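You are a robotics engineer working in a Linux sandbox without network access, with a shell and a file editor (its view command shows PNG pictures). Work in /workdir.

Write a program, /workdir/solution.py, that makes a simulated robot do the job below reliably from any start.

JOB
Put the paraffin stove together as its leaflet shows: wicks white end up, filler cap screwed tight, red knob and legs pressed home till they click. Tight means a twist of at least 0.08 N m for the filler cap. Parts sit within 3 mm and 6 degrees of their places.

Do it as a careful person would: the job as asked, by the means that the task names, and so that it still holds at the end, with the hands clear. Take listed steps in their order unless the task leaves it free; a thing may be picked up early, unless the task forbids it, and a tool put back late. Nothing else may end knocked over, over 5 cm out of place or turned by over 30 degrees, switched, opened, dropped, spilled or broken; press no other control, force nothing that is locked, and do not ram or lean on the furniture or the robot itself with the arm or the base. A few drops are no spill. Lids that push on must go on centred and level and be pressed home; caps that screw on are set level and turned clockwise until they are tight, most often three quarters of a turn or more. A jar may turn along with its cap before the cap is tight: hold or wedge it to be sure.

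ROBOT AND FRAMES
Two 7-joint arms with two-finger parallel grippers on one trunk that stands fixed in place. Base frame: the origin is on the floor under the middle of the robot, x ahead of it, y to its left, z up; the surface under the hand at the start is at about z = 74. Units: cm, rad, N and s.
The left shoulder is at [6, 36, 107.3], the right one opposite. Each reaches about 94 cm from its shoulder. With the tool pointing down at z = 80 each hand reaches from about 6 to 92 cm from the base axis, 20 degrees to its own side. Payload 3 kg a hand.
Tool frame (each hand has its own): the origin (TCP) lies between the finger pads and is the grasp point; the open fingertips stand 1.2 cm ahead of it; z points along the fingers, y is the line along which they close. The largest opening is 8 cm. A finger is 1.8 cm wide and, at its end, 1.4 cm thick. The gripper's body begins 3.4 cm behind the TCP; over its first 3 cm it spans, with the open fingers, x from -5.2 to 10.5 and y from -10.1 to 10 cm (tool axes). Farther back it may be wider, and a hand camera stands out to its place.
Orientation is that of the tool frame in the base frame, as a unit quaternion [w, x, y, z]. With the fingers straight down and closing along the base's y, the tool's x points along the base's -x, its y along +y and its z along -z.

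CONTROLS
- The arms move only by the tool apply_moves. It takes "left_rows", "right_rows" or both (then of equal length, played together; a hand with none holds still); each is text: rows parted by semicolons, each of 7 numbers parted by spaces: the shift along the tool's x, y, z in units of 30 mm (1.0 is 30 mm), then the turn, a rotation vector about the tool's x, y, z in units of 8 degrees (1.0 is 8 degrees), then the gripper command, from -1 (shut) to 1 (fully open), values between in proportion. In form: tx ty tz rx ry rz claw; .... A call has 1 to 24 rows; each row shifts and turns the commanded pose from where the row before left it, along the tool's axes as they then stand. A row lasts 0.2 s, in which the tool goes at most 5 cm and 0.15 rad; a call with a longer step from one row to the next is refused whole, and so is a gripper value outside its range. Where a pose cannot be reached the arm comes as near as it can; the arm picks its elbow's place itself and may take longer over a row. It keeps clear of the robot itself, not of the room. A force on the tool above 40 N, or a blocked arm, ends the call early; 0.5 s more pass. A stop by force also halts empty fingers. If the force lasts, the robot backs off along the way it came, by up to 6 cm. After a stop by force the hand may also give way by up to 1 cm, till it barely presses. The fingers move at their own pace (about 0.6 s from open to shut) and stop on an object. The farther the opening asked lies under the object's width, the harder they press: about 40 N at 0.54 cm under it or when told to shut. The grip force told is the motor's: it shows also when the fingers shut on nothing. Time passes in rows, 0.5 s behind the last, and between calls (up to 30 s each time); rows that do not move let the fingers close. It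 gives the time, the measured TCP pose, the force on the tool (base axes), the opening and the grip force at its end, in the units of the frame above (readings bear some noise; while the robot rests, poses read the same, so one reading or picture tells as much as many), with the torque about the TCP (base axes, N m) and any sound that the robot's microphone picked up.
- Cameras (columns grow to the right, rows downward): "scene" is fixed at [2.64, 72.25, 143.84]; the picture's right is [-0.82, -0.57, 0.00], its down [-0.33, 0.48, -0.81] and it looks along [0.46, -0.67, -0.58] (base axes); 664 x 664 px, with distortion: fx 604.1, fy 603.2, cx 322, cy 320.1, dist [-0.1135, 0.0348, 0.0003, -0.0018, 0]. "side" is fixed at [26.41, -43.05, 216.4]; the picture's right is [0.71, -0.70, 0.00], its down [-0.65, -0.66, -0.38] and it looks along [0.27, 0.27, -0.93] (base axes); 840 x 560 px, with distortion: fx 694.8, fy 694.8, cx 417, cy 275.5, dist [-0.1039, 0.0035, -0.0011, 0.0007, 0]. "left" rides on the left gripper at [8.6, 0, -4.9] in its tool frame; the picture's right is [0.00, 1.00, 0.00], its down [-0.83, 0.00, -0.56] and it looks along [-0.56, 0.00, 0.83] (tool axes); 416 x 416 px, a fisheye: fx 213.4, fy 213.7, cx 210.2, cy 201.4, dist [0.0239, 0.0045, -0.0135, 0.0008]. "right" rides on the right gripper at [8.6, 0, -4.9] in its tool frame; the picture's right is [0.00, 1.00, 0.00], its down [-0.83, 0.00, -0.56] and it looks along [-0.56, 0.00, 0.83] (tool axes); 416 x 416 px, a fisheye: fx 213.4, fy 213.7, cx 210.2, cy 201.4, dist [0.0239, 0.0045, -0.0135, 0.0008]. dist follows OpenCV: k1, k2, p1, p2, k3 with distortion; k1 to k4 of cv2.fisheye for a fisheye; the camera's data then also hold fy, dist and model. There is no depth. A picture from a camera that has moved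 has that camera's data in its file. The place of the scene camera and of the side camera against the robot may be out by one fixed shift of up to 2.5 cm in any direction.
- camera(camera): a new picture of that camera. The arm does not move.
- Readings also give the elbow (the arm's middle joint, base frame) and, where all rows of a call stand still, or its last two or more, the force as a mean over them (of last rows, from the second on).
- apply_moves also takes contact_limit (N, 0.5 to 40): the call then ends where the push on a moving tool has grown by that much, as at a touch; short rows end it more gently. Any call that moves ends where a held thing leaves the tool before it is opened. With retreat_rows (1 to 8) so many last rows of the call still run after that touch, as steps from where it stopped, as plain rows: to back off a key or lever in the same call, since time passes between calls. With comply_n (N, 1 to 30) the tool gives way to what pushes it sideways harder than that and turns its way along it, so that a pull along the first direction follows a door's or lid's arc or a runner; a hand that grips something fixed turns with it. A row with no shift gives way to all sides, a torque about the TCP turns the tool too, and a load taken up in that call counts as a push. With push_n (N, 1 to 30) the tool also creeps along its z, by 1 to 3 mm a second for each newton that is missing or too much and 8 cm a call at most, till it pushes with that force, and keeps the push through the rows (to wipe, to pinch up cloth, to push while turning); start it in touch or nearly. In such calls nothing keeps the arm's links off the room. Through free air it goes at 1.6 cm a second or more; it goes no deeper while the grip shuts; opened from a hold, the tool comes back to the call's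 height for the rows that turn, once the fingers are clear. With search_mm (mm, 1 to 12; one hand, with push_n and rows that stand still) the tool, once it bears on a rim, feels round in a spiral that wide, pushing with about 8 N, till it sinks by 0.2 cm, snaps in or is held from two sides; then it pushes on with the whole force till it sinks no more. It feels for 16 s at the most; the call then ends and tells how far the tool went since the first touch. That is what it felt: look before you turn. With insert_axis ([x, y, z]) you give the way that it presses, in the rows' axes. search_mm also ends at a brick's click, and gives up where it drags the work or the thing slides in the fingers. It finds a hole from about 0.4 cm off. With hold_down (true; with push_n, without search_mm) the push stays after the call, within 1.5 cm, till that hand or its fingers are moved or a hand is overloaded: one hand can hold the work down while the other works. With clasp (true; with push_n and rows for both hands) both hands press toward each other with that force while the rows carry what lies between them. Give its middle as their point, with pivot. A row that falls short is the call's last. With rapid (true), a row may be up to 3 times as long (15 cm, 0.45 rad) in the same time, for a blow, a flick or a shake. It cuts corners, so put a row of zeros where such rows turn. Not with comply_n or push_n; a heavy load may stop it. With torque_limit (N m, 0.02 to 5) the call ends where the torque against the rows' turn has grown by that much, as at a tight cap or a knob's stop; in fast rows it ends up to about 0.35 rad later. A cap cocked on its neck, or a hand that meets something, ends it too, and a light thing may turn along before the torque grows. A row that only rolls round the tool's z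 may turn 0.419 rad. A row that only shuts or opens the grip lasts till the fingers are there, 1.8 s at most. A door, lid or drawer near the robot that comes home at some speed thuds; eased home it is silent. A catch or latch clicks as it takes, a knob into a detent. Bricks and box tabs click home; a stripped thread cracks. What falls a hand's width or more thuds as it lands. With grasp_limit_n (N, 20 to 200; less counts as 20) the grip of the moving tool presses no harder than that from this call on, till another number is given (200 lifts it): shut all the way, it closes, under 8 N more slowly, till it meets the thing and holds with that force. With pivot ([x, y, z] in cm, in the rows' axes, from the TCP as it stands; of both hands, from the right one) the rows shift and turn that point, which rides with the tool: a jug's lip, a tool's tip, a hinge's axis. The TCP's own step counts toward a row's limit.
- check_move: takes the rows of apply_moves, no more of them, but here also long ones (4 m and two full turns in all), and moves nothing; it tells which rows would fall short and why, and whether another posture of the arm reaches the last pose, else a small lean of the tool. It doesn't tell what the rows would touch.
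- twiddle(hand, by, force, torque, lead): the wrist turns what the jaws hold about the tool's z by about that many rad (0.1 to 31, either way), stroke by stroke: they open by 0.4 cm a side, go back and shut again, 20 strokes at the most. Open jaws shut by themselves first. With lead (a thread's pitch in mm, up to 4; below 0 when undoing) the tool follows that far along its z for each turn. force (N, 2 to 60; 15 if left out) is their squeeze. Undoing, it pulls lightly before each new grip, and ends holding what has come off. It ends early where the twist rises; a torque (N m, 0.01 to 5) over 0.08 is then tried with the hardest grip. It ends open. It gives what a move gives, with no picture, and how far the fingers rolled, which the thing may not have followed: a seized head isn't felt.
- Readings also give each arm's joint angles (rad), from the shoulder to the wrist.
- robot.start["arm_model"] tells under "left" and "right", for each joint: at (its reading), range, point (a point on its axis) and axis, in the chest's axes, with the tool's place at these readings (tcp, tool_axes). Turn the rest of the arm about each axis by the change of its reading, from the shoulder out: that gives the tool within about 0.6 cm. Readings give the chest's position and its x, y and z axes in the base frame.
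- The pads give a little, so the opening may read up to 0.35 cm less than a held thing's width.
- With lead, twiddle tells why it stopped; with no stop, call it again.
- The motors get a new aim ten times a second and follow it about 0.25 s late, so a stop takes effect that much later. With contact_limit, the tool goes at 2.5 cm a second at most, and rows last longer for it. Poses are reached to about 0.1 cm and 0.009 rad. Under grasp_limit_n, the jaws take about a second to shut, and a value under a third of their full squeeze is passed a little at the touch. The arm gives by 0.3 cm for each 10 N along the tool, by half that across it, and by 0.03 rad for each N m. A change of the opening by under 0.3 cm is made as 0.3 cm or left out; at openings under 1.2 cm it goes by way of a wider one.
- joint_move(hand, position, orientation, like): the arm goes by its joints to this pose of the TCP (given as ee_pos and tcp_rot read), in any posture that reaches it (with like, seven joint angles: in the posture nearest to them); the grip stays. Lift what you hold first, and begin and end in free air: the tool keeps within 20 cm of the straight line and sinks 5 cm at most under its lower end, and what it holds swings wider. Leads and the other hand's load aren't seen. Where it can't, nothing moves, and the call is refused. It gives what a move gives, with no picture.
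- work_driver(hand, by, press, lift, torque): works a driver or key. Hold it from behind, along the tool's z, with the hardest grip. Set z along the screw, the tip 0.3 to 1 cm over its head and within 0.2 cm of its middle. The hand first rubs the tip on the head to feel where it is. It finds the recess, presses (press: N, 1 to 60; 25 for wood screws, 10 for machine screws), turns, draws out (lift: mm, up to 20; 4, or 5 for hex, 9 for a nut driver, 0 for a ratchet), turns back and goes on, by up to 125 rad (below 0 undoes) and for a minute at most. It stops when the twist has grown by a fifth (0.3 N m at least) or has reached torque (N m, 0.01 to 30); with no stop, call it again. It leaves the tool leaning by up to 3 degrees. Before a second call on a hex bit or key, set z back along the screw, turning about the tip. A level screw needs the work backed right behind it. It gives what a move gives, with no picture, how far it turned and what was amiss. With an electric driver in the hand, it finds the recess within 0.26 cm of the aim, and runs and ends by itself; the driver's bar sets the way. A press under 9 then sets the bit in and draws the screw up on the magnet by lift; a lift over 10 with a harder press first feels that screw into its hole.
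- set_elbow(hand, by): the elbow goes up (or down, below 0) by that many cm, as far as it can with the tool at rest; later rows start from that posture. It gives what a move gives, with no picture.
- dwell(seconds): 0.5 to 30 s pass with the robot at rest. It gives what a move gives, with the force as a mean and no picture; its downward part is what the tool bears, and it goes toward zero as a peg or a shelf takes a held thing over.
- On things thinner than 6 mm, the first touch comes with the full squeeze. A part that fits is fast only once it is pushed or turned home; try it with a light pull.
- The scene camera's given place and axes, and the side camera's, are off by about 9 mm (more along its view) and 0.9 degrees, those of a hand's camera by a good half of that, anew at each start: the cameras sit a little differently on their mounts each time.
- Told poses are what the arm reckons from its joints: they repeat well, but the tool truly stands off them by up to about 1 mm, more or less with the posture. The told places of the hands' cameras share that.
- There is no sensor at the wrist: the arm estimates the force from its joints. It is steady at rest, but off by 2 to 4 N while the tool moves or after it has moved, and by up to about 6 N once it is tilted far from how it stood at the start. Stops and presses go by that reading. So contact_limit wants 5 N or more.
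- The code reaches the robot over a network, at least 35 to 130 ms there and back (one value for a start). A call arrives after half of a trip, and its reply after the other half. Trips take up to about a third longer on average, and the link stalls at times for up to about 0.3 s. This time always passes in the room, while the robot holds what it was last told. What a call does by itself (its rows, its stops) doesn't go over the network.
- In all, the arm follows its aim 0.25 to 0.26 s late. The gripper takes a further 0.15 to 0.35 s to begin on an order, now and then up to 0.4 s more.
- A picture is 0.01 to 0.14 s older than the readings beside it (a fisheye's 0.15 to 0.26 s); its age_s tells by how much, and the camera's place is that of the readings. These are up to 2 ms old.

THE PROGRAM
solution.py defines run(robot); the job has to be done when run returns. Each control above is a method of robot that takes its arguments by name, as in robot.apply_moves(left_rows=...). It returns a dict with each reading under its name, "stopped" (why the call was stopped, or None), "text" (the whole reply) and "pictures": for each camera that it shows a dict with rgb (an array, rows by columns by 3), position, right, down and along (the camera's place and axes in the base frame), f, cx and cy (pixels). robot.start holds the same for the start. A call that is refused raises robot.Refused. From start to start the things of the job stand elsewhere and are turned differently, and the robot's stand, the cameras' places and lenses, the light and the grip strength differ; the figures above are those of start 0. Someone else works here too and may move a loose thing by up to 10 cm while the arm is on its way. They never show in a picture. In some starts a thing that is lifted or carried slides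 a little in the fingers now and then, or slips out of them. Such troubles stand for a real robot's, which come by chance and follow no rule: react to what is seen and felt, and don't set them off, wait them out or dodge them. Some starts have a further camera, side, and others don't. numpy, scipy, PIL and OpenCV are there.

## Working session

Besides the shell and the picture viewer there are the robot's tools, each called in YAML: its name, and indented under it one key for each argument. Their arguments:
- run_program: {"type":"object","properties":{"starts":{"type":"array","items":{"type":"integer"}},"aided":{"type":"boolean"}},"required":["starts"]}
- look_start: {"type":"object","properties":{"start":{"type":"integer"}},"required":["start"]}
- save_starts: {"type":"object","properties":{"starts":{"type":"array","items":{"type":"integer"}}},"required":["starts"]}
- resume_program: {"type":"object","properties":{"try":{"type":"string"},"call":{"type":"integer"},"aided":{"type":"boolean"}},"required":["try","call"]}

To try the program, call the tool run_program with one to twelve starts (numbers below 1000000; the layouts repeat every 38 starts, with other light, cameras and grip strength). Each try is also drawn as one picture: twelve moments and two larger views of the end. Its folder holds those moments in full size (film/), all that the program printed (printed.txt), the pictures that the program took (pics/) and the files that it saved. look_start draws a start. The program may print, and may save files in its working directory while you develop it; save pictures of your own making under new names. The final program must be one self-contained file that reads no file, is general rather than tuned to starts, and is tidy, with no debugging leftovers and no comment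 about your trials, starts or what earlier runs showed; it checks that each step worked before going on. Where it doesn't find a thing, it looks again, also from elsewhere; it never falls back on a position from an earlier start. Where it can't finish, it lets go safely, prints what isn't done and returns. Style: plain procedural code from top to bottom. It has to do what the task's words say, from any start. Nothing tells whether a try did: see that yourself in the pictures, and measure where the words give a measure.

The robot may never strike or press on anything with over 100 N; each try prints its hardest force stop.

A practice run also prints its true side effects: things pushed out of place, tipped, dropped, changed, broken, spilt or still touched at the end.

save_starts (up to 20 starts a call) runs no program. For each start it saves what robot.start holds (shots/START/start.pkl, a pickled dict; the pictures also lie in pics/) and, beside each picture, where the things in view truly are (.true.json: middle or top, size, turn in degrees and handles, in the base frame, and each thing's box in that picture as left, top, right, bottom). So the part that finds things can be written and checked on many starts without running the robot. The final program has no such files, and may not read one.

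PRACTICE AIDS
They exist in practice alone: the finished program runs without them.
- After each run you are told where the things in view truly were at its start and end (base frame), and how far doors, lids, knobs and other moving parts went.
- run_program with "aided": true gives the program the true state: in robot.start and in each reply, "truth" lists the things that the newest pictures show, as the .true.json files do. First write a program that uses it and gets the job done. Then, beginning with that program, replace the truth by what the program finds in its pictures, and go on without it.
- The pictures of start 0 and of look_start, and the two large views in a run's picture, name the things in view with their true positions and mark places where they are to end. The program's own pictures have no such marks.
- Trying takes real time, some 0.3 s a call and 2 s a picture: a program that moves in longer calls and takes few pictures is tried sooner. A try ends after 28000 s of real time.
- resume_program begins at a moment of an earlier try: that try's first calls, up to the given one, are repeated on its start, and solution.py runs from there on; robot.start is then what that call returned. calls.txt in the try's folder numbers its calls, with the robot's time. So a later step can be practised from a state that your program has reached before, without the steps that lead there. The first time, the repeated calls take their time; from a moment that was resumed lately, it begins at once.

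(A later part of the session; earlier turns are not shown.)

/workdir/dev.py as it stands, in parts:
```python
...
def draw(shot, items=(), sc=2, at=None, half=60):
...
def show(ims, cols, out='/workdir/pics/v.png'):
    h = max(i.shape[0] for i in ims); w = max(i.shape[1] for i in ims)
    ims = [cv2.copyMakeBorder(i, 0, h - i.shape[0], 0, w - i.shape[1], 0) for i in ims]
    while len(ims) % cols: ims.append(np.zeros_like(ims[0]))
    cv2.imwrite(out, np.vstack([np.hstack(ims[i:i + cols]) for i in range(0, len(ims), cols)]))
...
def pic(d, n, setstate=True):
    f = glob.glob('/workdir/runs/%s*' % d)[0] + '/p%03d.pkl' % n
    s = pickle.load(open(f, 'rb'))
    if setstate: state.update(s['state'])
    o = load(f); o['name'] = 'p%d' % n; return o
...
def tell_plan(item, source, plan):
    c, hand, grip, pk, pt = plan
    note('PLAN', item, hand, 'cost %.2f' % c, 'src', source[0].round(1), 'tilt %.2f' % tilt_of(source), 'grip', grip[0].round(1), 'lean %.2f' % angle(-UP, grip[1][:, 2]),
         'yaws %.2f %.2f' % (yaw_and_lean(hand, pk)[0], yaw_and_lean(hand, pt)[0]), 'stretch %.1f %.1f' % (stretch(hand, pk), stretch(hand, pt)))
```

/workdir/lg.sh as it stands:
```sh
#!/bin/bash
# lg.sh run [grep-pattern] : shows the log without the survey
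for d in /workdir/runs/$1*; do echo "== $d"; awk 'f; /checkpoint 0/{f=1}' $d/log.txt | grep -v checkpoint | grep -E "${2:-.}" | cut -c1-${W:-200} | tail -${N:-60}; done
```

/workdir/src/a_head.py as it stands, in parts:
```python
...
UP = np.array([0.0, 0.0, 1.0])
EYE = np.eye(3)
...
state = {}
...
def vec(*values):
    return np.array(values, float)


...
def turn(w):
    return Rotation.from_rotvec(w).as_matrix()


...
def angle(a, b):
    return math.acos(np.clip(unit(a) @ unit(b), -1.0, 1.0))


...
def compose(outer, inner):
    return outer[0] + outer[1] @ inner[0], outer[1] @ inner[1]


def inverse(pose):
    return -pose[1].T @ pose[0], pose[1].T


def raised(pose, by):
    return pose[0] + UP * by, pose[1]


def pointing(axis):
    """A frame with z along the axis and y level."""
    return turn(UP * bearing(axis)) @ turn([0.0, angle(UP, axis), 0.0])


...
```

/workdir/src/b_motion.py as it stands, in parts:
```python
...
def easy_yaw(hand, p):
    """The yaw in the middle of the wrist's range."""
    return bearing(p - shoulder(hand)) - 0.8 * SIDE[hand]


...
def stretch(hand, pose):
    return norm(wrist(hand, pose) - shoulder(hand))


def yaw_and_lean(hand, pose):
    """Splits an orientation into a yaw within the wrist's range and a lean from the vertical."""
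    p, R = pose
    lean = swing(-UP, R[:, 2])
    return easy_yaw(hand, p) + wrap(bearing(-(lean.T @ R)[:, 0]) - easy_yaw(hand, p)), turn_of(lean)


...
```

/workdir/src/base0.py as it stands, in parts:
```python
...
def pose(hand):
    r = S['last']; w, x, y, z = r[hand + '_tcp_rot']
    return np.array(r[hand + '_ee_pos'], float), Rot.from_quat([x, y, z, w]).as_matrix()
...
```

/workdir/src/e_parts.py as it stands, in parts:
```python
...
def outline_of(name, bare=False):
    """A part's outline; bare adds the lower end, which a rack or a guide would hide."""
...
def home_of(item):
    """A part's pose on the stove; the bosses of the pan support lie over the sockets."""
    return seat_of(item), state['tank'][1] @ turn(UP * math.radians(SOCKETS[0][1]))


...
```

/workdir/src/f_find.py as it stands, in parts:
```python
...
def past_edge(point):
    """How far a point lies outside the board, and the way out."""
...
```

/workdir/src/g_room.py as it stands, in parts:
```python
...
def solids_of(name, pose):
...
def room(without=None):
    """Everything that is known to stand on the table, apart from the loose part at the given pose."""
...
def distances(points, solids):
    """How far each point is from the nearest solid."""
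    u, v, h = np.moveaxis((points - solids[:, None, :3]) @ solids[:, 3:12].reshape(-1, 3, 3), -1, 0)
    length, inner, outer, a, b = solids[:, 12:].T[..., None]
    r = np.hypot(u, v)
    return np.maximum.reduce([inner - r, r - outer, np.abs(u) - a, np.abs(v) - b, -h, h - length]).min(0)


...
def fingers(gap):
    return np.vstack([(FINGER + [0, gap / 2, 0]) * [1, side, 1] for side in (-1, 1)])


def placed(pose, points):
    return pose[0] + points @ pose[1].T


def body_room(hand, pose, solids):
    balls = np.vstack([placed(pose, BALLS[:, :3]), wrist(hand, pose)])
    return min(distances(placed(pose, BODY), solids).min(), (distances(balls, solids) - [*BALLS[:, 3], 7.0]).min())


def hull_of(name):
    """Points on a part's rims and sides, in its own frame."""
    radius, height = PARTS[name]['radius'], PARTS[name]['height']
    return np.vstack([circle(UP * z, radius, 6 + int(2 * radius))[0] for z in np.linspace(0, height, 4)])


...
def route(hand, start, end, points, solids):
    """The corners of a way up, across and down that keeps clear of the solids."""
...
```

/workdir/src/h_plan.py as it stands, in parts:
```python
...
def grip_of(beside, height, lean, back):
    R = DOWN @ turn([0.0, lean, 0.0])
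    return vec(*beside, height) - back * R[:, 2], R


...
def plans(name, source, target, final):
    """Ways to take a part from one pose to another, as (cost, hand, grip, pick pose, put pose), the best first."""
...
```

run_program:
  starts: [0,1,4,14,20,28]
  aided: true

```text
start 0: the program ran to its end; ended at 116 s after 50 calls; force stops 0; side effects: none; picture: runs/020_start0/film.png
truly, at the start (base frame, cm): stove tank middle [68.9, 7.3, 79.1], turned -3.0 degrees; wick middle [46.1, -14.4, 77.5], turned -93.0 degrees; wick middle [45.9, -18.4, 77.5], turned -93.0 degrees; wick middle [45.7, -22.4, 77.5], turned -93.0 degrees; wick middle [45.5, -26.4, 77.5], turned -93.0 degrees; wick middle [51.1, -14.6, 77.5], turned -93.0 degrees; wick middle [50.9, -18.6, 77.5], turned -93.0 degrees; wick middle [50.7, -22.6, 77.5], turned -93.0 degrees; heat shield middle [60.5, -33.1, 80.0], turned -178.0 degrees; wick middle [50.5, -26.6, 77.5], turned -93.0 degrees; inner flame sleeve middle [79.2, -31.7, 76.8], turned -96.0 degrees; outer flame sleeve middle [68.5, -16.5, 79.3], turned -93.0 degrees; pan support middle [69.6, 34.3, 76.6], turned -21.0 degrees; stove leg middle [48.9, 36.5, 81.5], turned -93.0 degrees; stove leg middle [48.7, 31.0, 81.5], turned -93.0 degrees; filler cap middle [43.4, 36.3, 75.6], turned 132.0 degrees
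truly, at the end (base frame, cm): stove tank middle [68.9, 7.3, 79.1], turned -3.0 degrees; wick middle [46.1, -14.4, 77.5], turned -93.0 degrees; wick middle [45.9, -18.4, 77.5], turned -93.0 degrees; wick middle [45.7, -22.4, 77.5], turned -93.0 degrees; wick middle [45.5, -26.4, 77.5], turned -93.0 degrees; wick middle [51.1, -14.6, 77.5], turned -93.0 degrees; wick middle [50.9, -18.6, 77.5], turned -93.0 degrees; wick middle [50.7, -22.6, 77.5], turned -93.0 degrees; heat shield middle [60.5, -33.1, 80.0], turned -178.0 degrees; wick middle [50.5, -26.6, 77.5], turned -93.0 degrees; inner flame sleeve middle [79.2, -31.7, 76.8], turned -96.0 degrees; outer flame sleeve middle [68.5, -16.5, 79.3], turned -93.0 degrees; pan support middle [69.6, 34.3, 76.6], turned -21.0 degrees; stove leg middle [48.9, 36.5, 81.5], turned -93.0 degrees; stove leg middle [48.7, 31.0, 81.5], turned -93.0 degrees; filler cap middle [43.4, 36.3, 75.6], turned 132.0 degrees
TROUBLE filler cap 0 no way to take the filler cap

start 1: the program ran to its end; ended at 947 s after 523 calls; force stops 0; side effects: none; picture: runs/020_start1/film.png
truly, at the start (base frame, cm): stove tank middle [60.2, -2.7, 79.1], turned -91.0 degrees; wick middle [51.0, -20.1, 77.5], turned -91.0 degrees; wick middle [50.9, -24.1, 77.5], turned -91.0 degrees; wick middle [50.9, -28.1, 77.5], turned -91.0 degrees; wick middle [50.9, -32.1, 77.5], turned -91.0 degrees; wick middle [56.0, -20.2, 77.5], turned -91.0 degrees; wick middle [55.9, -24.2, 77.5], turned -91.0 degrees; wick middle [55.9, -28.2, 77.5], turned -91.0 degrees; heat shield middle [75.8, -41.7, 79.8], turned 112.0 degrees; wick middle [55.9, -32.2, 77.5], turned -91.0 degrees; inner flame sleeve middle [57.8, -39.2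, 79.5], turned -105.0 degrees; outer flame sleeve middle [82.3, -0.9, 79.0], turned 158.0 degrees; pan support middle [68.5, 26.2, 76.6], turned -91.0 degrees; stove leg middle [52.0, 30.9, 81.5], turned -91.0 degrees; stove leg middle [52.0, 25.4, 81.5], turned -91.0 degrees; filler cap middle [49.0, 20.1, 76.1], turned -180.0 degrees
truly, at the end (base frame, cm): stove tank middle [60.2, -2.7, 79.1], turned -91.0 degrees; wick middle [63.8, -4.2, 83.9], turned -74.0 degrees; wick middle [61.7, 0.9, 83.9], turned -62.0 degrees; wick middle [56.6, -1.2, 83.9], turned -74.0 degrees; wick middle [58.7, -6.3, 83.9], turned -41.0 degrees; wick middle [61.7, -6.3, 83.9], turned -79.0 degrees; wick middle [63.9, -1.2, 83.9], turned -74.0 degrees; wick middle [58.8, 0.9, 83.9], turned -102.0 degrees; heat shield middle [60.2, -2.7, 86.3], turned 140.0 degrees; wick middle [56.6, -4.2, 83.9], turned -62.0 degrees; inner flame sleeve middle [60.3, -2.7, 85.9], turned -73.0 degrees; outer flame sleeve middle [60.3, -2.7, 85.7], turned 177.0 degrees; pan support middle [60.2, -2.7, 93.0], turned -90.0 degrees; stove leg middle [64.9, 5.2, 86.7], turned -146.0 degrees; stove leg middle [64.7, -10.7, 86.7], turned -77.0 degrees; filler cap middle [53.6, -10.4, 81.3], turned 164.0 degrees

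start 4: the program ran to its end; ended at 343 s after 132 calls; force stops 0; side effects: none; picture: runs/020_start4/film.png
truly, at the start (base frame, cm): stove tank middle [59.1, -3.7, 79.1], turned -91.0 degrees; wick middle [49.9, -21.1, 77.5], turned -91.0 degrees; wick middle [49.8, -25.1, 77.5], turned -91.0 degrees; wick middle [49.8, -29.1, 77.5], turned -91.0 degrees; wick middle [49.7, -33.1, 77.5], turned -91.0 degrees; wick middle [54.9, -21.2, 77.5], turned -91.0 degrees; wick middle [54.8, -25.2, 77.5], turned -91.0 degrees; wick middle [54.8, -29.2, 77.5], turned -91.0 degrees; heat shield middle [77.0, -44.0, 79.6], turned -166.0 degrees; wick middle [54.7, -33.2, 77.5], turned -91.0 degrees; inner flame sleeve middle [50.8, -45.2, 79.5], turned -85.0 degrees; outer flame sleeve middle [72.4, -22.4, 79.3], turned -91.0 degrees; pan support middle [65.4, 22.6, 76.6], turned 84.0 degrees; stove leg middle [51.1, 29.9, 81.5], turned -91.0 degrees; stove leg middle [51.1, 24.4, 81.5], turned -91.0 degrees; filler cap middle [47.2, 13.3, 76.1], turned -103.0 degrees
truly, at the end (base frame, cm): stove tank middle [59.2, -3.8, 79.1], turned -91.0 degrees; wick middle [49.9, -21.1, 77.5], turned -91.0 degrees; wick middle [49.8, -25.1, 77.5], turned -91.0 degrees; wick middle [49.8, -29.1, 77.5], turned -91.0 degrees; wick middle [49.7, -33.1, 77.5], turned -91.0 degrees; wick middle [54.9, -21.2, 77.5], turned -91.0 degrees; wick middle [54.8, -25.2, 77.5], turned -91.0 degrees; wick middle [54.8, -29.2, 77.5], turned -91.0 degrees; heat shield middle [77.0, -44.1, 79.6], turned -166.0 degrees; wick middle [54.7, -33.2, 77.5], turned -91.0 degrees; inner flame sleeve middle [50.8, -45.2, 79.5], turned -85.0 degrees; outer flame sleeve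 middle [72.4, -22.4, 79.3], turned -91.0 degrees; pan support middle [65.4, 22.6, 76.6], turned 84.0 degrees; stove leg middle [51.1, 29.9, 81.5], turned -91.0 degrees; stove leg middle [51.1, 24.4, 81.5], turned -91.0 degrees; filler cap middle [52.5, -11.5, 81.4], turned -124.0 degrees
TROUBLE red knob 0 no way to take the red knob

start 14: the program ran to its end; ended at 1131 s after 600 calls; force stops 0; side effects: none; picture: runs/020_start14/film.png
truly, at the start (base frame, cm): stove tank middle [61.0, 3.2, 79.1], turned -90.0 degrees; wick middle [52.2, -14.4, 77.5], turned -90.0 degrees; wick middle [52.2, -18.4, 77.5], turned -90.0 degrees; wick middle [52.2, -22.4, 77.5], turned -90.0 degrees; wick middle [52.3, -26.4, 77.5], turned -90.0 degrees; wick middle [57.2, -14.4, 77.5], turned -90.0 degrees; wick middle [57.2, -18.4, 77.5], turned -90.0 degrees; wick middle [57.2, -22.4, 77.5], turned -90.0 degrees; heat shield middle [77.4, -32.5, 80.0], turned -114.0 degrees; wick middle [57.3, -26.4, 77.5], turned -90.0 degrees; inner flame sleeve middle [58.7, -36.5, 79.5], turned -172.0 degrees; outer flame sleeve middle [74.7, -15.2, 79.3], turned -90.0 degrees; pan support middle [68.8, 29.4, 76.6], turned -13.0 degrees; stove leg middle [52.3, 36.6, 81.5], turned -90.0 degrees; stove leg middle [52.3, 31.1, 81.5], turned -90.0 degrees; filler cap middle [62.5, 47.7, 75.5], turned -1.0 degrees
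truly, at the end (base frame, cm): stove tank middle [61.0, 3.1, 79.1], turned -90.0 degrees; wick middle [64.6, 1.7, 83.9], turned -80.0 degrees; wick middle [62.5, 6.8, 83.9], turned -65.0 degrees; wick middle [57.4, 4.6, 83.9], turned -69.0 degrees; wick middle [59.5, -0.5, 83.9], turned -16.0 degrees; wick middle [62.5, -0.4, 83.9], turned -80.0 degrees; wick middle [64.6, 4.7, 83.9], turned -77.0 degrees; wick middle [59.5, 6.7, 83.9], turned -102.0 degrees; heat shield middle [61.0, 3.1, 86.3], turned -88.0 degrees; wick middle [57.4, 1.6, 83.9], turned -63.0 degrees; inner flame sleeve middle [61.1, 3.1, 85.9], turned -141.0 degrees; outer flame sleeve middle [61.1, 3.1, 85.7], turned -84.0 degrees; pan support middle [61.0, 3.1, 93.0], turned -90.0 degrees; stove leg middle [65.6, 11.1, 86.7], turned -153.0 degrees; stove leg middle [65.7, -4.8, 86.7], turned -108.0 degrees; filler cap middle [54.5, -4.7, 81.4], turned 148.0 degrees

start 20: the program ran to its end; ended at 346 s after 126 calls; force stops 0; side effects: none; picture: runs/020_start20/film.png
truly, at the start (base frame, cm): stove tank middle [65.5, -10.6, 79.1], turned -93.0 degrees; wick middle [55.5, -27.5, 77.5], turned -93.0 degrees; wick middle [55.3, -31.5, 77.5], turned -93.0 degrees; wick middle [55.1, -35.5, 77.5], turned -93.0 degrees; wick middle [54.9, -39.5, 77.5], turned -93.0 degrees; wick middle [60.5, -27.8, 77.5], turned -93.0 degrees; wick middle [60.3, -31.8, 77.5], turned -93.0 degrees; wick middle [60.1, -35.8, 77.5], turned -93.0 degrees; heat shield middle [77.9, -47.7, 80.0], turned -13.0 degrees; wick middle [59.9, -39.8, 77.5], turned -93.0 degrees; inner flame sleeve middle [52.2, -48.6, 79.5], turned -152.0 degrees; outer flame sleeve middle [86.1,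 -25.8, 79.1], turned 104.0 degrees; pan support middle [77.5, 19.8, 76.6], turned -76.0 degrees; stove leg middle [58.9, 23.3, 81.5], turned -93.0 degrees; stove leg middle [58.6, 17.9, 81.5], turned -93.0 degrees; filler cap middle [52.5, 10.0, 75.6], turned 176.0 degrees
truly, at the end (base frame, cm): stove tank middle [65.5, -10.6, 79.1], turned -93.0 degrees; wick middle [55.5, -27.5, 77.5], turned -93.0 degrees; wick middle [55.3, -31.5, 77.5], turned -93.0 degrees; wick middle [55.1, -35.5, 77.5], turned -93.0 degrees; wick middle [54.9, -39.5, 77.5], turned -93.0 degrees; wick middle [60.5, -27.8, 77.5], turned -93.0 degrees; wick middle [60.3, -31.8, 77.5], turned -93.0 degrees; wick middle [60.1, -35.8, 77.5], turned -93.0 degrees; heat shield middle [77.9, -47.7, 80.0], turned -13.0 degrees; wick middle [59.9, -39.8, 77.5], turned -93.0 degrees; inner flame sleeve middle [52.2, -48.6, 79.5], turned -152.0 degrees; outer flame sleeve middle [86.1, -25.8, 79.1], turned 104.0 degrees; pan support middle [77.5, 19.8, 76.6], turned -76.0 degrees; stove leg middle [58.9, 23.3, 81.5], turned -93.0 degrees; stove leg middle [58.6, 17.9, 81.5], turned -93.0 degrees; filler cap middle [58.5, -18.1, 81.4], turned -107.0 degrees
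TROUBLE red knob 0 the red knob is not where it was

start 28: the program ran to its end; ended at 985 s after 552 calls; force stops 0; side effects: none; picture: runs/020_start28/film.png
truly, at the start (base frame, cm): stove tank middle [60.2, 1.9, 79.1], turned -91.0 degrees; wick middle [51.0, -15.5, 77.5], turned -91.0 degrees; wick middle [51.0, -19.5, 77.5], turned -91.0 degrees; wick middle [50.9, -23.5, 77.5], turned -91.0 degrees; wick middle [50.9, -27.5, 77.5], turned -91.0 degrees; wick middle [56.0, -15.5, 77.5], turned -91.0 degrees; wick middle [56.0, -19.5, 77.5], turned -91.0 degrees; wick middle [55.9, -23.5, 77.5], turned -91.0 degrees; heat shield middle [75.5, -37.6, 79.8], turned 165.0 degrees; wick middle [55.9, -27.5, 77.5], turned -91.0 degrees; inner flame sleeve middle [54.5, -36.5, 79.5], turned -128.0 degrees; outer flame sleeve middle [82.0, -4.0, 79.0], turned 80.0 degrees; pan support middle [72.4, 39.2, 76.6], turned -122.0 degrees; stove leg middle [52.1, 35.5, 81.5], turned -91.0 degrees; stove leg middle [52.0, 30.0, 81.5], turned -91.0 degrees; filler cap middle [54.7, 20.2, 76.1], turned 115.0 degrees
truly, at the end (base frame, cm): stove tank middle [60.2, 1.9, 79.1], turned -91.0 degrees; wick middle [63.8, 0.3, 83.9], turned -86.0 degrees; wick middle [61.8, 5.5, 83.9], turned -63.0 degrees; wick middle [56.7, 3.4, 83.9], turned -69.0 degrees; wick middle [58.7, -1.7, 83.9], turned -23.0 degrees; wick middle [61.7, -1.7, 83.9], turned -81.0 degrees; wick middle [63.9, 3.4, 83.9], turned -73.0 degrees; wick middle [58.8, 5.5, 83.9], turned -91.0 degrees; heat shield middle [60.2, 1.9, 86.3], turned -163.0 degrees; wick middle [56.7, 0.4, 83.9], turned -73.0 degrees; inner flame sleeve middle [60.3, 1.9, 85.9], turned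 -91.0 degrees; outer flame sleeve middle [60.3, 1.9, 85.7], turned 101.0 degrees; pan support middle [60.2, 1.9, 92.9], turned 149.0 degrees; stove leg middle [64.9, 9.8, 86.7], turned -147.0 degrees; stove leg middle [64.8, -6.1, 86.7], turned -113.0 degrees; filler cap middle [53.6, -5.9, 81.4], turned 62.0 degrees
```

```bash
cd /workdir && python3 sm.py 020
```

```text
== 020_start0 done 0
  116 p23 : TROUBLE filler cap 0 no way to take the filler cap
== 020_start1 done 17
  315 p34 red kn: home [-0.04 0.16 0.31] 0.005 0.9
  725 p84 heat s: pick heat shield [ 75.47 -41.25 75.12] shift [ 0.23 0.09 -0. ] 0.44
  767 p88 leg: pick leg [52. 25.73 75.2 ] shift [0.06 0.36 0. ] 0.77
  805 p91 leg: home [-0.09 -0.05 -0.05] 0.01 0.25
== 020_start4 done 1
  276 p31 filler: end -1 0.0 0.046 0.3
  276 p31 filler: end -1 1.85 0.179 0.0
  283 p32 filler: end 1 0.0 0.195 0.0
  283 p32 filler: end 1 1.85 0.346 0.3
  283 p32 rest: PLAN ('rest', array([49.71, 13.8 , 75.2 ])) left cost 3.30 src [44.82 23.98 75.32] tilt 1.57 grip [0.77 0. 1.91] lean 1.30 yaws -0.04 -0.52 stretch 28.4 48.5
  336 p37 rest: end -1 0.0 0.053 0.3
  336 p37 rest: end -1 1.85 0.085 0.0
  343 p38 rest: end 1 0.0 0.076 0.0
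  343 p38 rest: end 1 1.85 0.115 0.3
  343 p38 rest: TROUBLE red knob 0 no way to take the red knob
== 020_start14 done 17
  121 p24 : end -1 0.0 0.492 0.22
  121 p24 : end -1 1.8 0.164 0.0
  129 p25 : end 1 0.0 0.508 0.0
  129 p25 : end 1 1.8 0.038 0.47
  129 p25 rest: PLAN ('rest', array([54.37, 20.61, 75.2 ])) left cost 4.18 src [62.48 46.6 75.45] tilt 1.57 grip [-0.71 0. 2.06] lean 1.10 yaws 1.58 -0.87 stretch 53.1 38.0
  345 p36 rest: PLAN ('rest', array([51.22, 20.44, 75.2 ])) left cost 1.11 src [46.94 20.82 74.69] tilt 0.48 grip [0. 0. 2.15] lean 0.00 yaws -0.18 -1.05 stretch 30.4 40.1
  436 p44 red kn: home [-0.09 0.09 0.39] 0.003 0.9
  894 p97 rest: PLAN ('rest', array([50.49, 18.18, 75.2 ])) left cost 0.51 src [52.23 31.06 75.2 ] tilt 0.00 grip [ 0. 0. 10.3] lean 0.00 yaws -0.93 -1.22 stretch 37.7 39.1
  1006 p105 leg: tank [60.8 3.18 75.23] shift [-0.21 -0.09 0.03] 0.018 0.77
  1020 p105 leg: search {'search_mm': 4} 0.14 [ 0.32 -0.14 0.14] the left tool went since the first touch: [0.28, -0.1, -1.91]
  1054 p109 leg: tank [61.02 3.02 75.23] shift [ 0.22 -0.16 -0. ] -0.0199 0.65
== 020_start20 done 1
  119 p23 rest: PLAN ('rest', array([57. , 7.51, 75.2 ])) left cost 1.39 src [52.93 10.02 74.74] tilt 0.53 grip [0. 0. 2.15] lean 0.00 yaws -3.06 -1.22 stretch 39.7 50.5
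  346 p35 red kn: pick red knob [53.62 37.22 74. ] shift [0.05 0.02 0. ] 0.0
  346 p35 red kn: TROUBLE red knob 0 the red knob is not where it was
== 020_start28 done 17
  318 p34 red kn: home [0. 0.14 0.33] 0.002 0.83
  345 p37 wick: tank [60.34 1.83 75.19] shift [ 0.22 -0.02 0.01] -0.0014 0.77
  726 p84 heat s: pick heat shield [ 75.15 -37.19 75.13] shift [0.3 0.1 0. ] 0.4
  759 p87 rest: PLAN ('rest', array([50.03, 17.12, 75.2 ])) left cost 0.51 src [51.92 29.94 75.2 ] tilt 0.00 grip [ 0. 0. 10.3] lean 0.00 yaws -0.87 -1.22 stretch 37.5 39.1
  887 p96 leg: home [-0.08 0.02 -0.01] 0.005 0.33
```

```bash
cd /workdir && cat > t2.py <<'E'
from dev import *
ims=[]
s=pic('020_start20',35); src=state['loose']['red knob'][0]; ims.append(draw(s,[(outline_of('red knob'),src)],sc=1))
s=pic('020_start4',32); src=state['loose']['red knob'][0]; ims.append(draw(s,[],sc=1))
s=pic('020_start4',37); src=state['loose']['red knob'][0]; ims.append(draw(s,[(outline_of('red knob'),src)],sc=1))
s=pic('020_start0',22); src=state['loose']['filler cap'][0]; ims.append(draw(s,[(outline_of('filler cap'),src)],sc=1))
for n in (104,105):
    s=pic('020_start14',n); ims.append(draw(s,[(tank_outline,state['tank'])],sc=1))
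show(ims,3)
E
python3 t2.py; N=4 ./lg.sh 020_start0; N=5 ./lg.sh 020_start20; N=9 ./lg.sh 020_start4 'stock|pick|grip|down'
```

```text
== /workdir/runs/020_start0
 116 p23 stock filler cap [43.87, 36.15, 74.43] t0.43 q0.80 s1.00;
 116 p23 TROUBLE filler cap 0 no way to take the filler cap 
== /workdir/runs/020_start20
 324 p31   spy end [([58.5, -18.1, 81.4], 0)] thought  [([65.5, -10.6, 79.1], -93.0)]
 338 p34 stock red knob [53.57, 37.2, 74.0] t0.00 q0.90 s0.87;
 338 p34 PLAN ('red knob', 0) left cost 0.84 src [53.57 37.2  74.  ] tilt 0.00 grip [0.   0.   2.15] lean 0.00 yaws -0.81 -1.28 stretch 40.2 57.1
 346 p35 pick red knob [53.62 37.22 74.  ] shift [0.05 0.02 0.  ] 0.0
 346 p35 TROUBLE red knob 0 the red knob is not where it was 
== /workdir/runs/020_start4
 114 p23 PLAN ('filler cap', 0) left cost 1.99 src [47.17 13.34 75.2 ] tilt 0.00 grip [0.   0.   2.15] lean 0.00 yaws -1.36 -1.76 stretch 39.3 57.8
 122 p24 pick filler cap [47.18 13.38 75.19] shift [ 0.01  0.04 -0.  ] 0.9
 128 p24 grip 2.86 [ 0.03 -0.03  0.02]
 273 p30 stock red knob [42.98, 24.06, 75.32] t1.57 q0.85 s0.96;
 283 p32 PLAN ('rest', array([49.71, 13.8 , 75.2 ])) left cost 3.30 src [44.82 23.98 75.32] tilt 1.57 grip [0.77 0.   1.91] lean 1.30 yaws -0.04 -0.52 stretch 28.4 48.5
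 296 p33 pick red knob [44.91 23.99 75.32] shift [0.09 0.01 0.  ] 0.86
 303 p33 grip 2.68 [0. 0. 0.]
 314 p33 down [ 0.01 -0.03 -0.51]
 333 p36 stock red knob [48.4, 14.39, 76.52] t1.57 q0.82 s0.82;
```

View /workdir/pics/v.png

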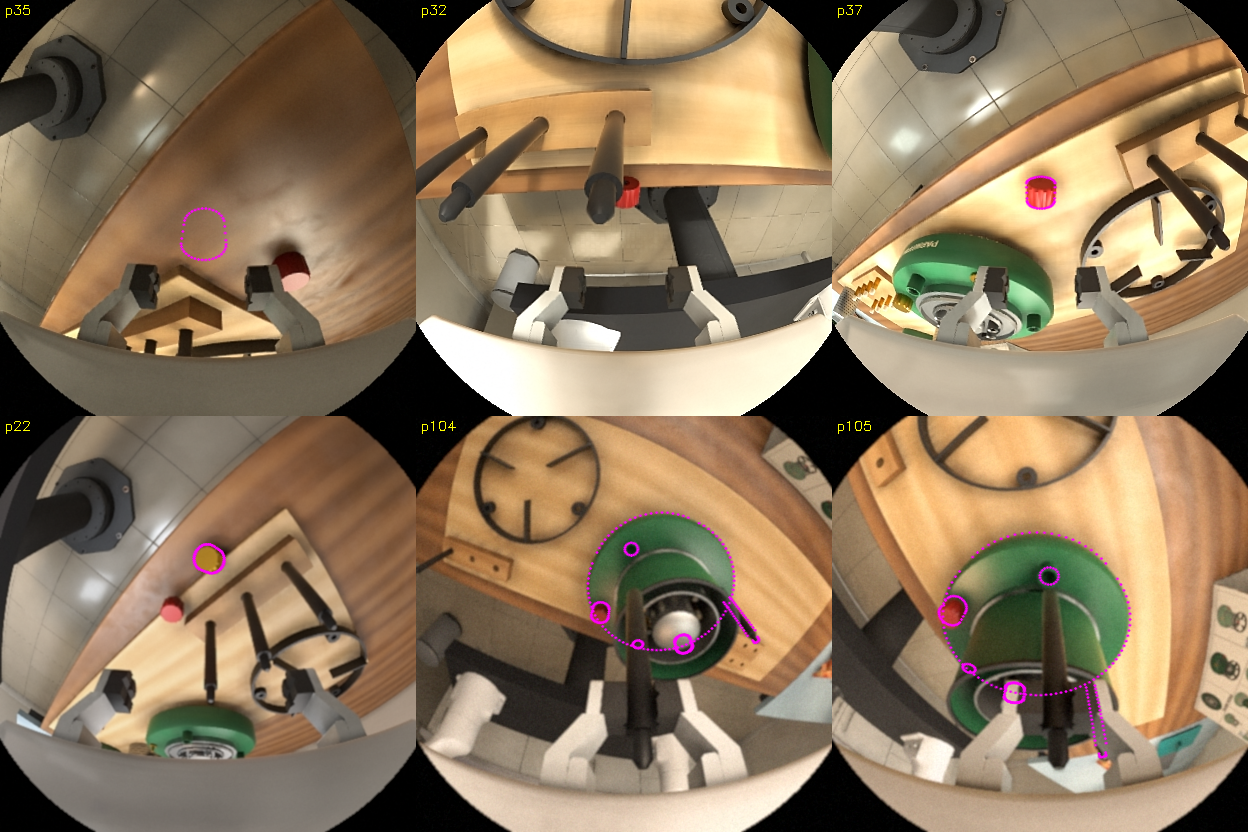

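```bash
cd /workdir && cat > t1.py <<'E'
from dev import *
def why(hand,pose,gap,solids,own):
    return 'len %.1f tw %.2f tilt %.2f tips %.2f body %.2f own %.2f'%(stretch(hand,pose),yaw_and_lean(hand,pose)[0]-easy_yaw(hand,pose[0]),angle(-UP,pose[1][:,2]),distances(placed(pose,fingers(gap)),solids).min(),body_room(hand,pose,solids),body_room(hand,pose,own))
pic('020_start0',23)
name='filler cap'; src=(vec(43.87,36.15,74.43),pointing(turn([0,-.43,0])@UP)); state['loose'][name]=[src]
print(past_edge(src[0]), len(plans(name,(vec(55,25,75.2),EYE),home_of((name,0)),True)))
for lean in (0,.3,.5,-.3,-.5):
  for spin in (0,math.pi):
    p=compose(src,compose((0*UP,turn(UP*spin)),grip_of((0,0),1.7,lean,.45)))
    print(lean,round(spin),why('left',p,4.55,room(src),np.array(solids_of(name,src))))
print('knob 4'); pic('020_start4',33); name='red knob'; src=state['loose'][name][0]; print(src[0],src[1][:,2],past_edge(src[0]))
for lean in (.8,.95,1.1,-.8,-.95,-1.1):
  for spin in (0,math.pi):
    p=compose(src,compose((0*UP,turn(UP*spin)),grip_of((0,0),1.3,lean,.45)))
    if p[1][2,2]<0: print(lean,round(spin),why('left',p,4.4,room(src),np.array(solids_of(name,src))))
print('leg'); pic('020_start28',87); name='leg'; src=state['loose'][name][0]
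for k in (0,1): 
  f=plans(name,src,home_of((name,k)),True); print(len(f))
  for pl in f[:2]:
    tell_plan(k,src,pl); _,hand,grip,pk,put=pl
    way=route(hand,pk,raised(put,5),np.vstack([fingers(1.1),placed(inverse(grip),hull_of(name))]),room(src)); print([ (w[0].round(1),round(stretch(hand,w),1)) for w in way[1::2]])
E
python3 t1.py
```

```text
(np.float64(0.6201098692773961), array([-0.999,  0.046, -0.   ])) 30
0 0 len 25.7 tw -2.35 tilt 0.43 tips -0.38 body -0.17 own 3.75
0 3 len 25.7 tw 0.80 tilt 0.43 tips -0.38 body 1.98 own 3.75
0.3 0 len 27.0 tw -2.35 tilt 0.73 tips -0.38 body 0.47 own 2.99
0.3 3 len 28.1 tw 0.80 tilt 0.13 tips -0.38 body 0.63 own 2.99
0.5 0 len 28.0 tw -2.35 tilt 0.93 tips -0.38 body 0.55 own 2.32
0.5 3 len 31.4 tw 0.80 tilt 0.07 tips -0.38 body -0.55 own 2.32
-0.3 0 len 28.1 tw -2.35 tilt 0.13 tips -0.38 body -0.08 own 2.99
-0.3 3 len 27.0 tw 0.80 tilt 0.73 tips -0.38 body -1.60 own 2.99
-0.5 0 len 31.4 tw -2.35 tilt 0.07 tips -0.38 body -0.55 own 2.32
-0.5 3 len 28.0 tw 0.80 tilt 0.93 tips -0.38 body -3.82 own 2.32
knob 4
[44.824 23.982 75.321] [-0.999  0.041  0.   ] (np.float64(1.6795433920336684), array([-1.   ,  0.014,  0.   ]))
0.8 3 len 28.4 tw 1.07 tilt 0.77 tips 0.16 body -2.72 own 1.97
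0.95 3 len 27.9 tw 1.07 tilt 0.62 tips 0.19 body -0.97 own 2.23
1.1 3 len 27.9 tw 1.07 tilt 0.47 tips 0.24 body 0.83 own 1.88
-0.8 0 len 28.4 tw -2.07 tilt 0.77 tips 0.16 body 1.00 own 1.97
-0.95 0 len 27.9 tw -2.07 tilt 0.62 tips 0.19 body 0.85 own 2.23
-1.1 0 len 27.9 tw -2.07 tilt 0.47 tips 0.24 body -0.54 own 1.88
leg
90
PLAN 0 left cost 0.51 src [52.  35.5 75.2] tilt 0.00 grip [ 0.   0.  10.3] lean 0.00 yaws -0.95 -1.24 stretch 37.2 63.7
[(array([ 52. ,  35.5, 104.5]), 41.3), (array([ 64.8,  -6.2, 104.5]), 66.1)]
PLAN 0 left cost 0.52 src [52.  35.5 75.2] tilt 0.00 grip [ 0.   0.  10.3] lean 0.00 yaws -1.12 -1.24 stretch 37.2 63.7
[(array([ 52. ,  35.5, 104.5]), 41.3), (array([ 64.8,  -6.2, 104.5]), 66.1)]
84
PLAN 1 left cost 0.56 src [52.  35.5 75.2] tilt 0.00 grip [ 0.   0.  10.3] lean 0.00 yaws -0.95 -1.93 stretch 37.2 56.0
[(array([ 52. ,  35.5, 104.5]), 41.3), (array([ 65.1,   9.7, 104.5]), 58.6)]
PLAN 1 left cost 0.57 src [52.  35.5 75.2] tilt 0.00 grip [ 0.   0.  10.3] lean 0.00 yaws -1.12 -1.93 stretch 37.2 56.0
[(array([ 52. ,  35.5, 104.5]), 41.3), (array([ 65.1,   9.7, 104.5]), 58.6)]
```

```bash
cd /workdir && cat > t1.py <<'E'
from dev import *
pic('020_start0',23)
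name='filler cap'; src=(vec(43.87,36.15,74.43),pointing(turn([0,-.43,0])@UP)); state['loose'][name]=[src]
p=compose(src,compose((0*UP,turn(UP*math.pi)),grip_of((0,0),1.7,.3,.45)))
S=room(src); d=[distances(placed(p,fingers(4.55)),S[k:k+1]).min() for k in range(len(S))]
for k in np.argsort(d)[:3]: print(round(d[k],2),S[k,:3],S[k,12:])
print({n:[q[0].round(1).tolist() for q in v] for n,v in state['loose'].items() if n!='wick'})
E
python3 t1.py; grep stock runs/020_start0/log.txt | cut -c1-150
```

```text
-0.38 [44.631 36.138 75.2  ] [    1.35 -1000.    1000.       2.6      2.6 ]
0.17 [59.409  2.45  70.2  ] [    5.   -1000.    1000.      16.45    42.9 ]
1.11 [ 0.  0. 44.] [   30. -1000.  1000.  1000.  1000.]
{'filler cap': [[43.9, 36.2, 74.4]], 'red knob': [[44.4, 28.8, 75.2]], 'inner sleeve': [[83.1, -32.1, 76.8]], 'outer sleeve': [[68.5, -16.5, 75.2]], 'heat shield': [[60.6, -33.1, 75.5]], 'leg': [[49.0, 36.4, 75.2], [48.7, 30.9, 75.2], [49.2, 41.9, 75.2]], 'pan support': [[69.6, 34.3, 75.2]]}
  88 p20 stock filler cap [43.94, 36.22, 74.61] t0.73 q0.63 s0.92;
  88 p20 stock red knob [44.38, 28.82, 75.2] t0.00 q0.64 s0.80;
  88 p20 stock wick [50.5, -26.63, 75.2] t0.00 q0.66 s0.93; [44.63, 36.14, 74.0] t0.00 q0.29 s0.59;
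  88 p20 stock inner sleeve [83.07, -32.13, 76.81] t1.57 q0.42 s0.58; [41.13, 14.74, 75.04] t0.15 q0.22 s0.34;
  88 p20 stock outer sleeve [68.47, -16.49, 75.2] t0.00 q0.84 s0.48;
  88 p20 stock heat shield [60.62, -33.07, 75.45] t0.03 q0.58 s0.52; [79.08, -55.02, 74.0] t0.00 q0.06 s0.32;
  88 p20 stock leg [49.2, 41.9, 75.2] t0.00 q0.81 s1.50; [42.08, -33.98, 74.0] t0.00 q0.06 s0.89;
  88 p20 stock pan support [69.56, 34.33, 75.19] t0.00 q0.77 s0.60;
 116 p23 stock filler cap [43.87, 36.15, 74.43] t0.43 q0.80 s1.00;
```

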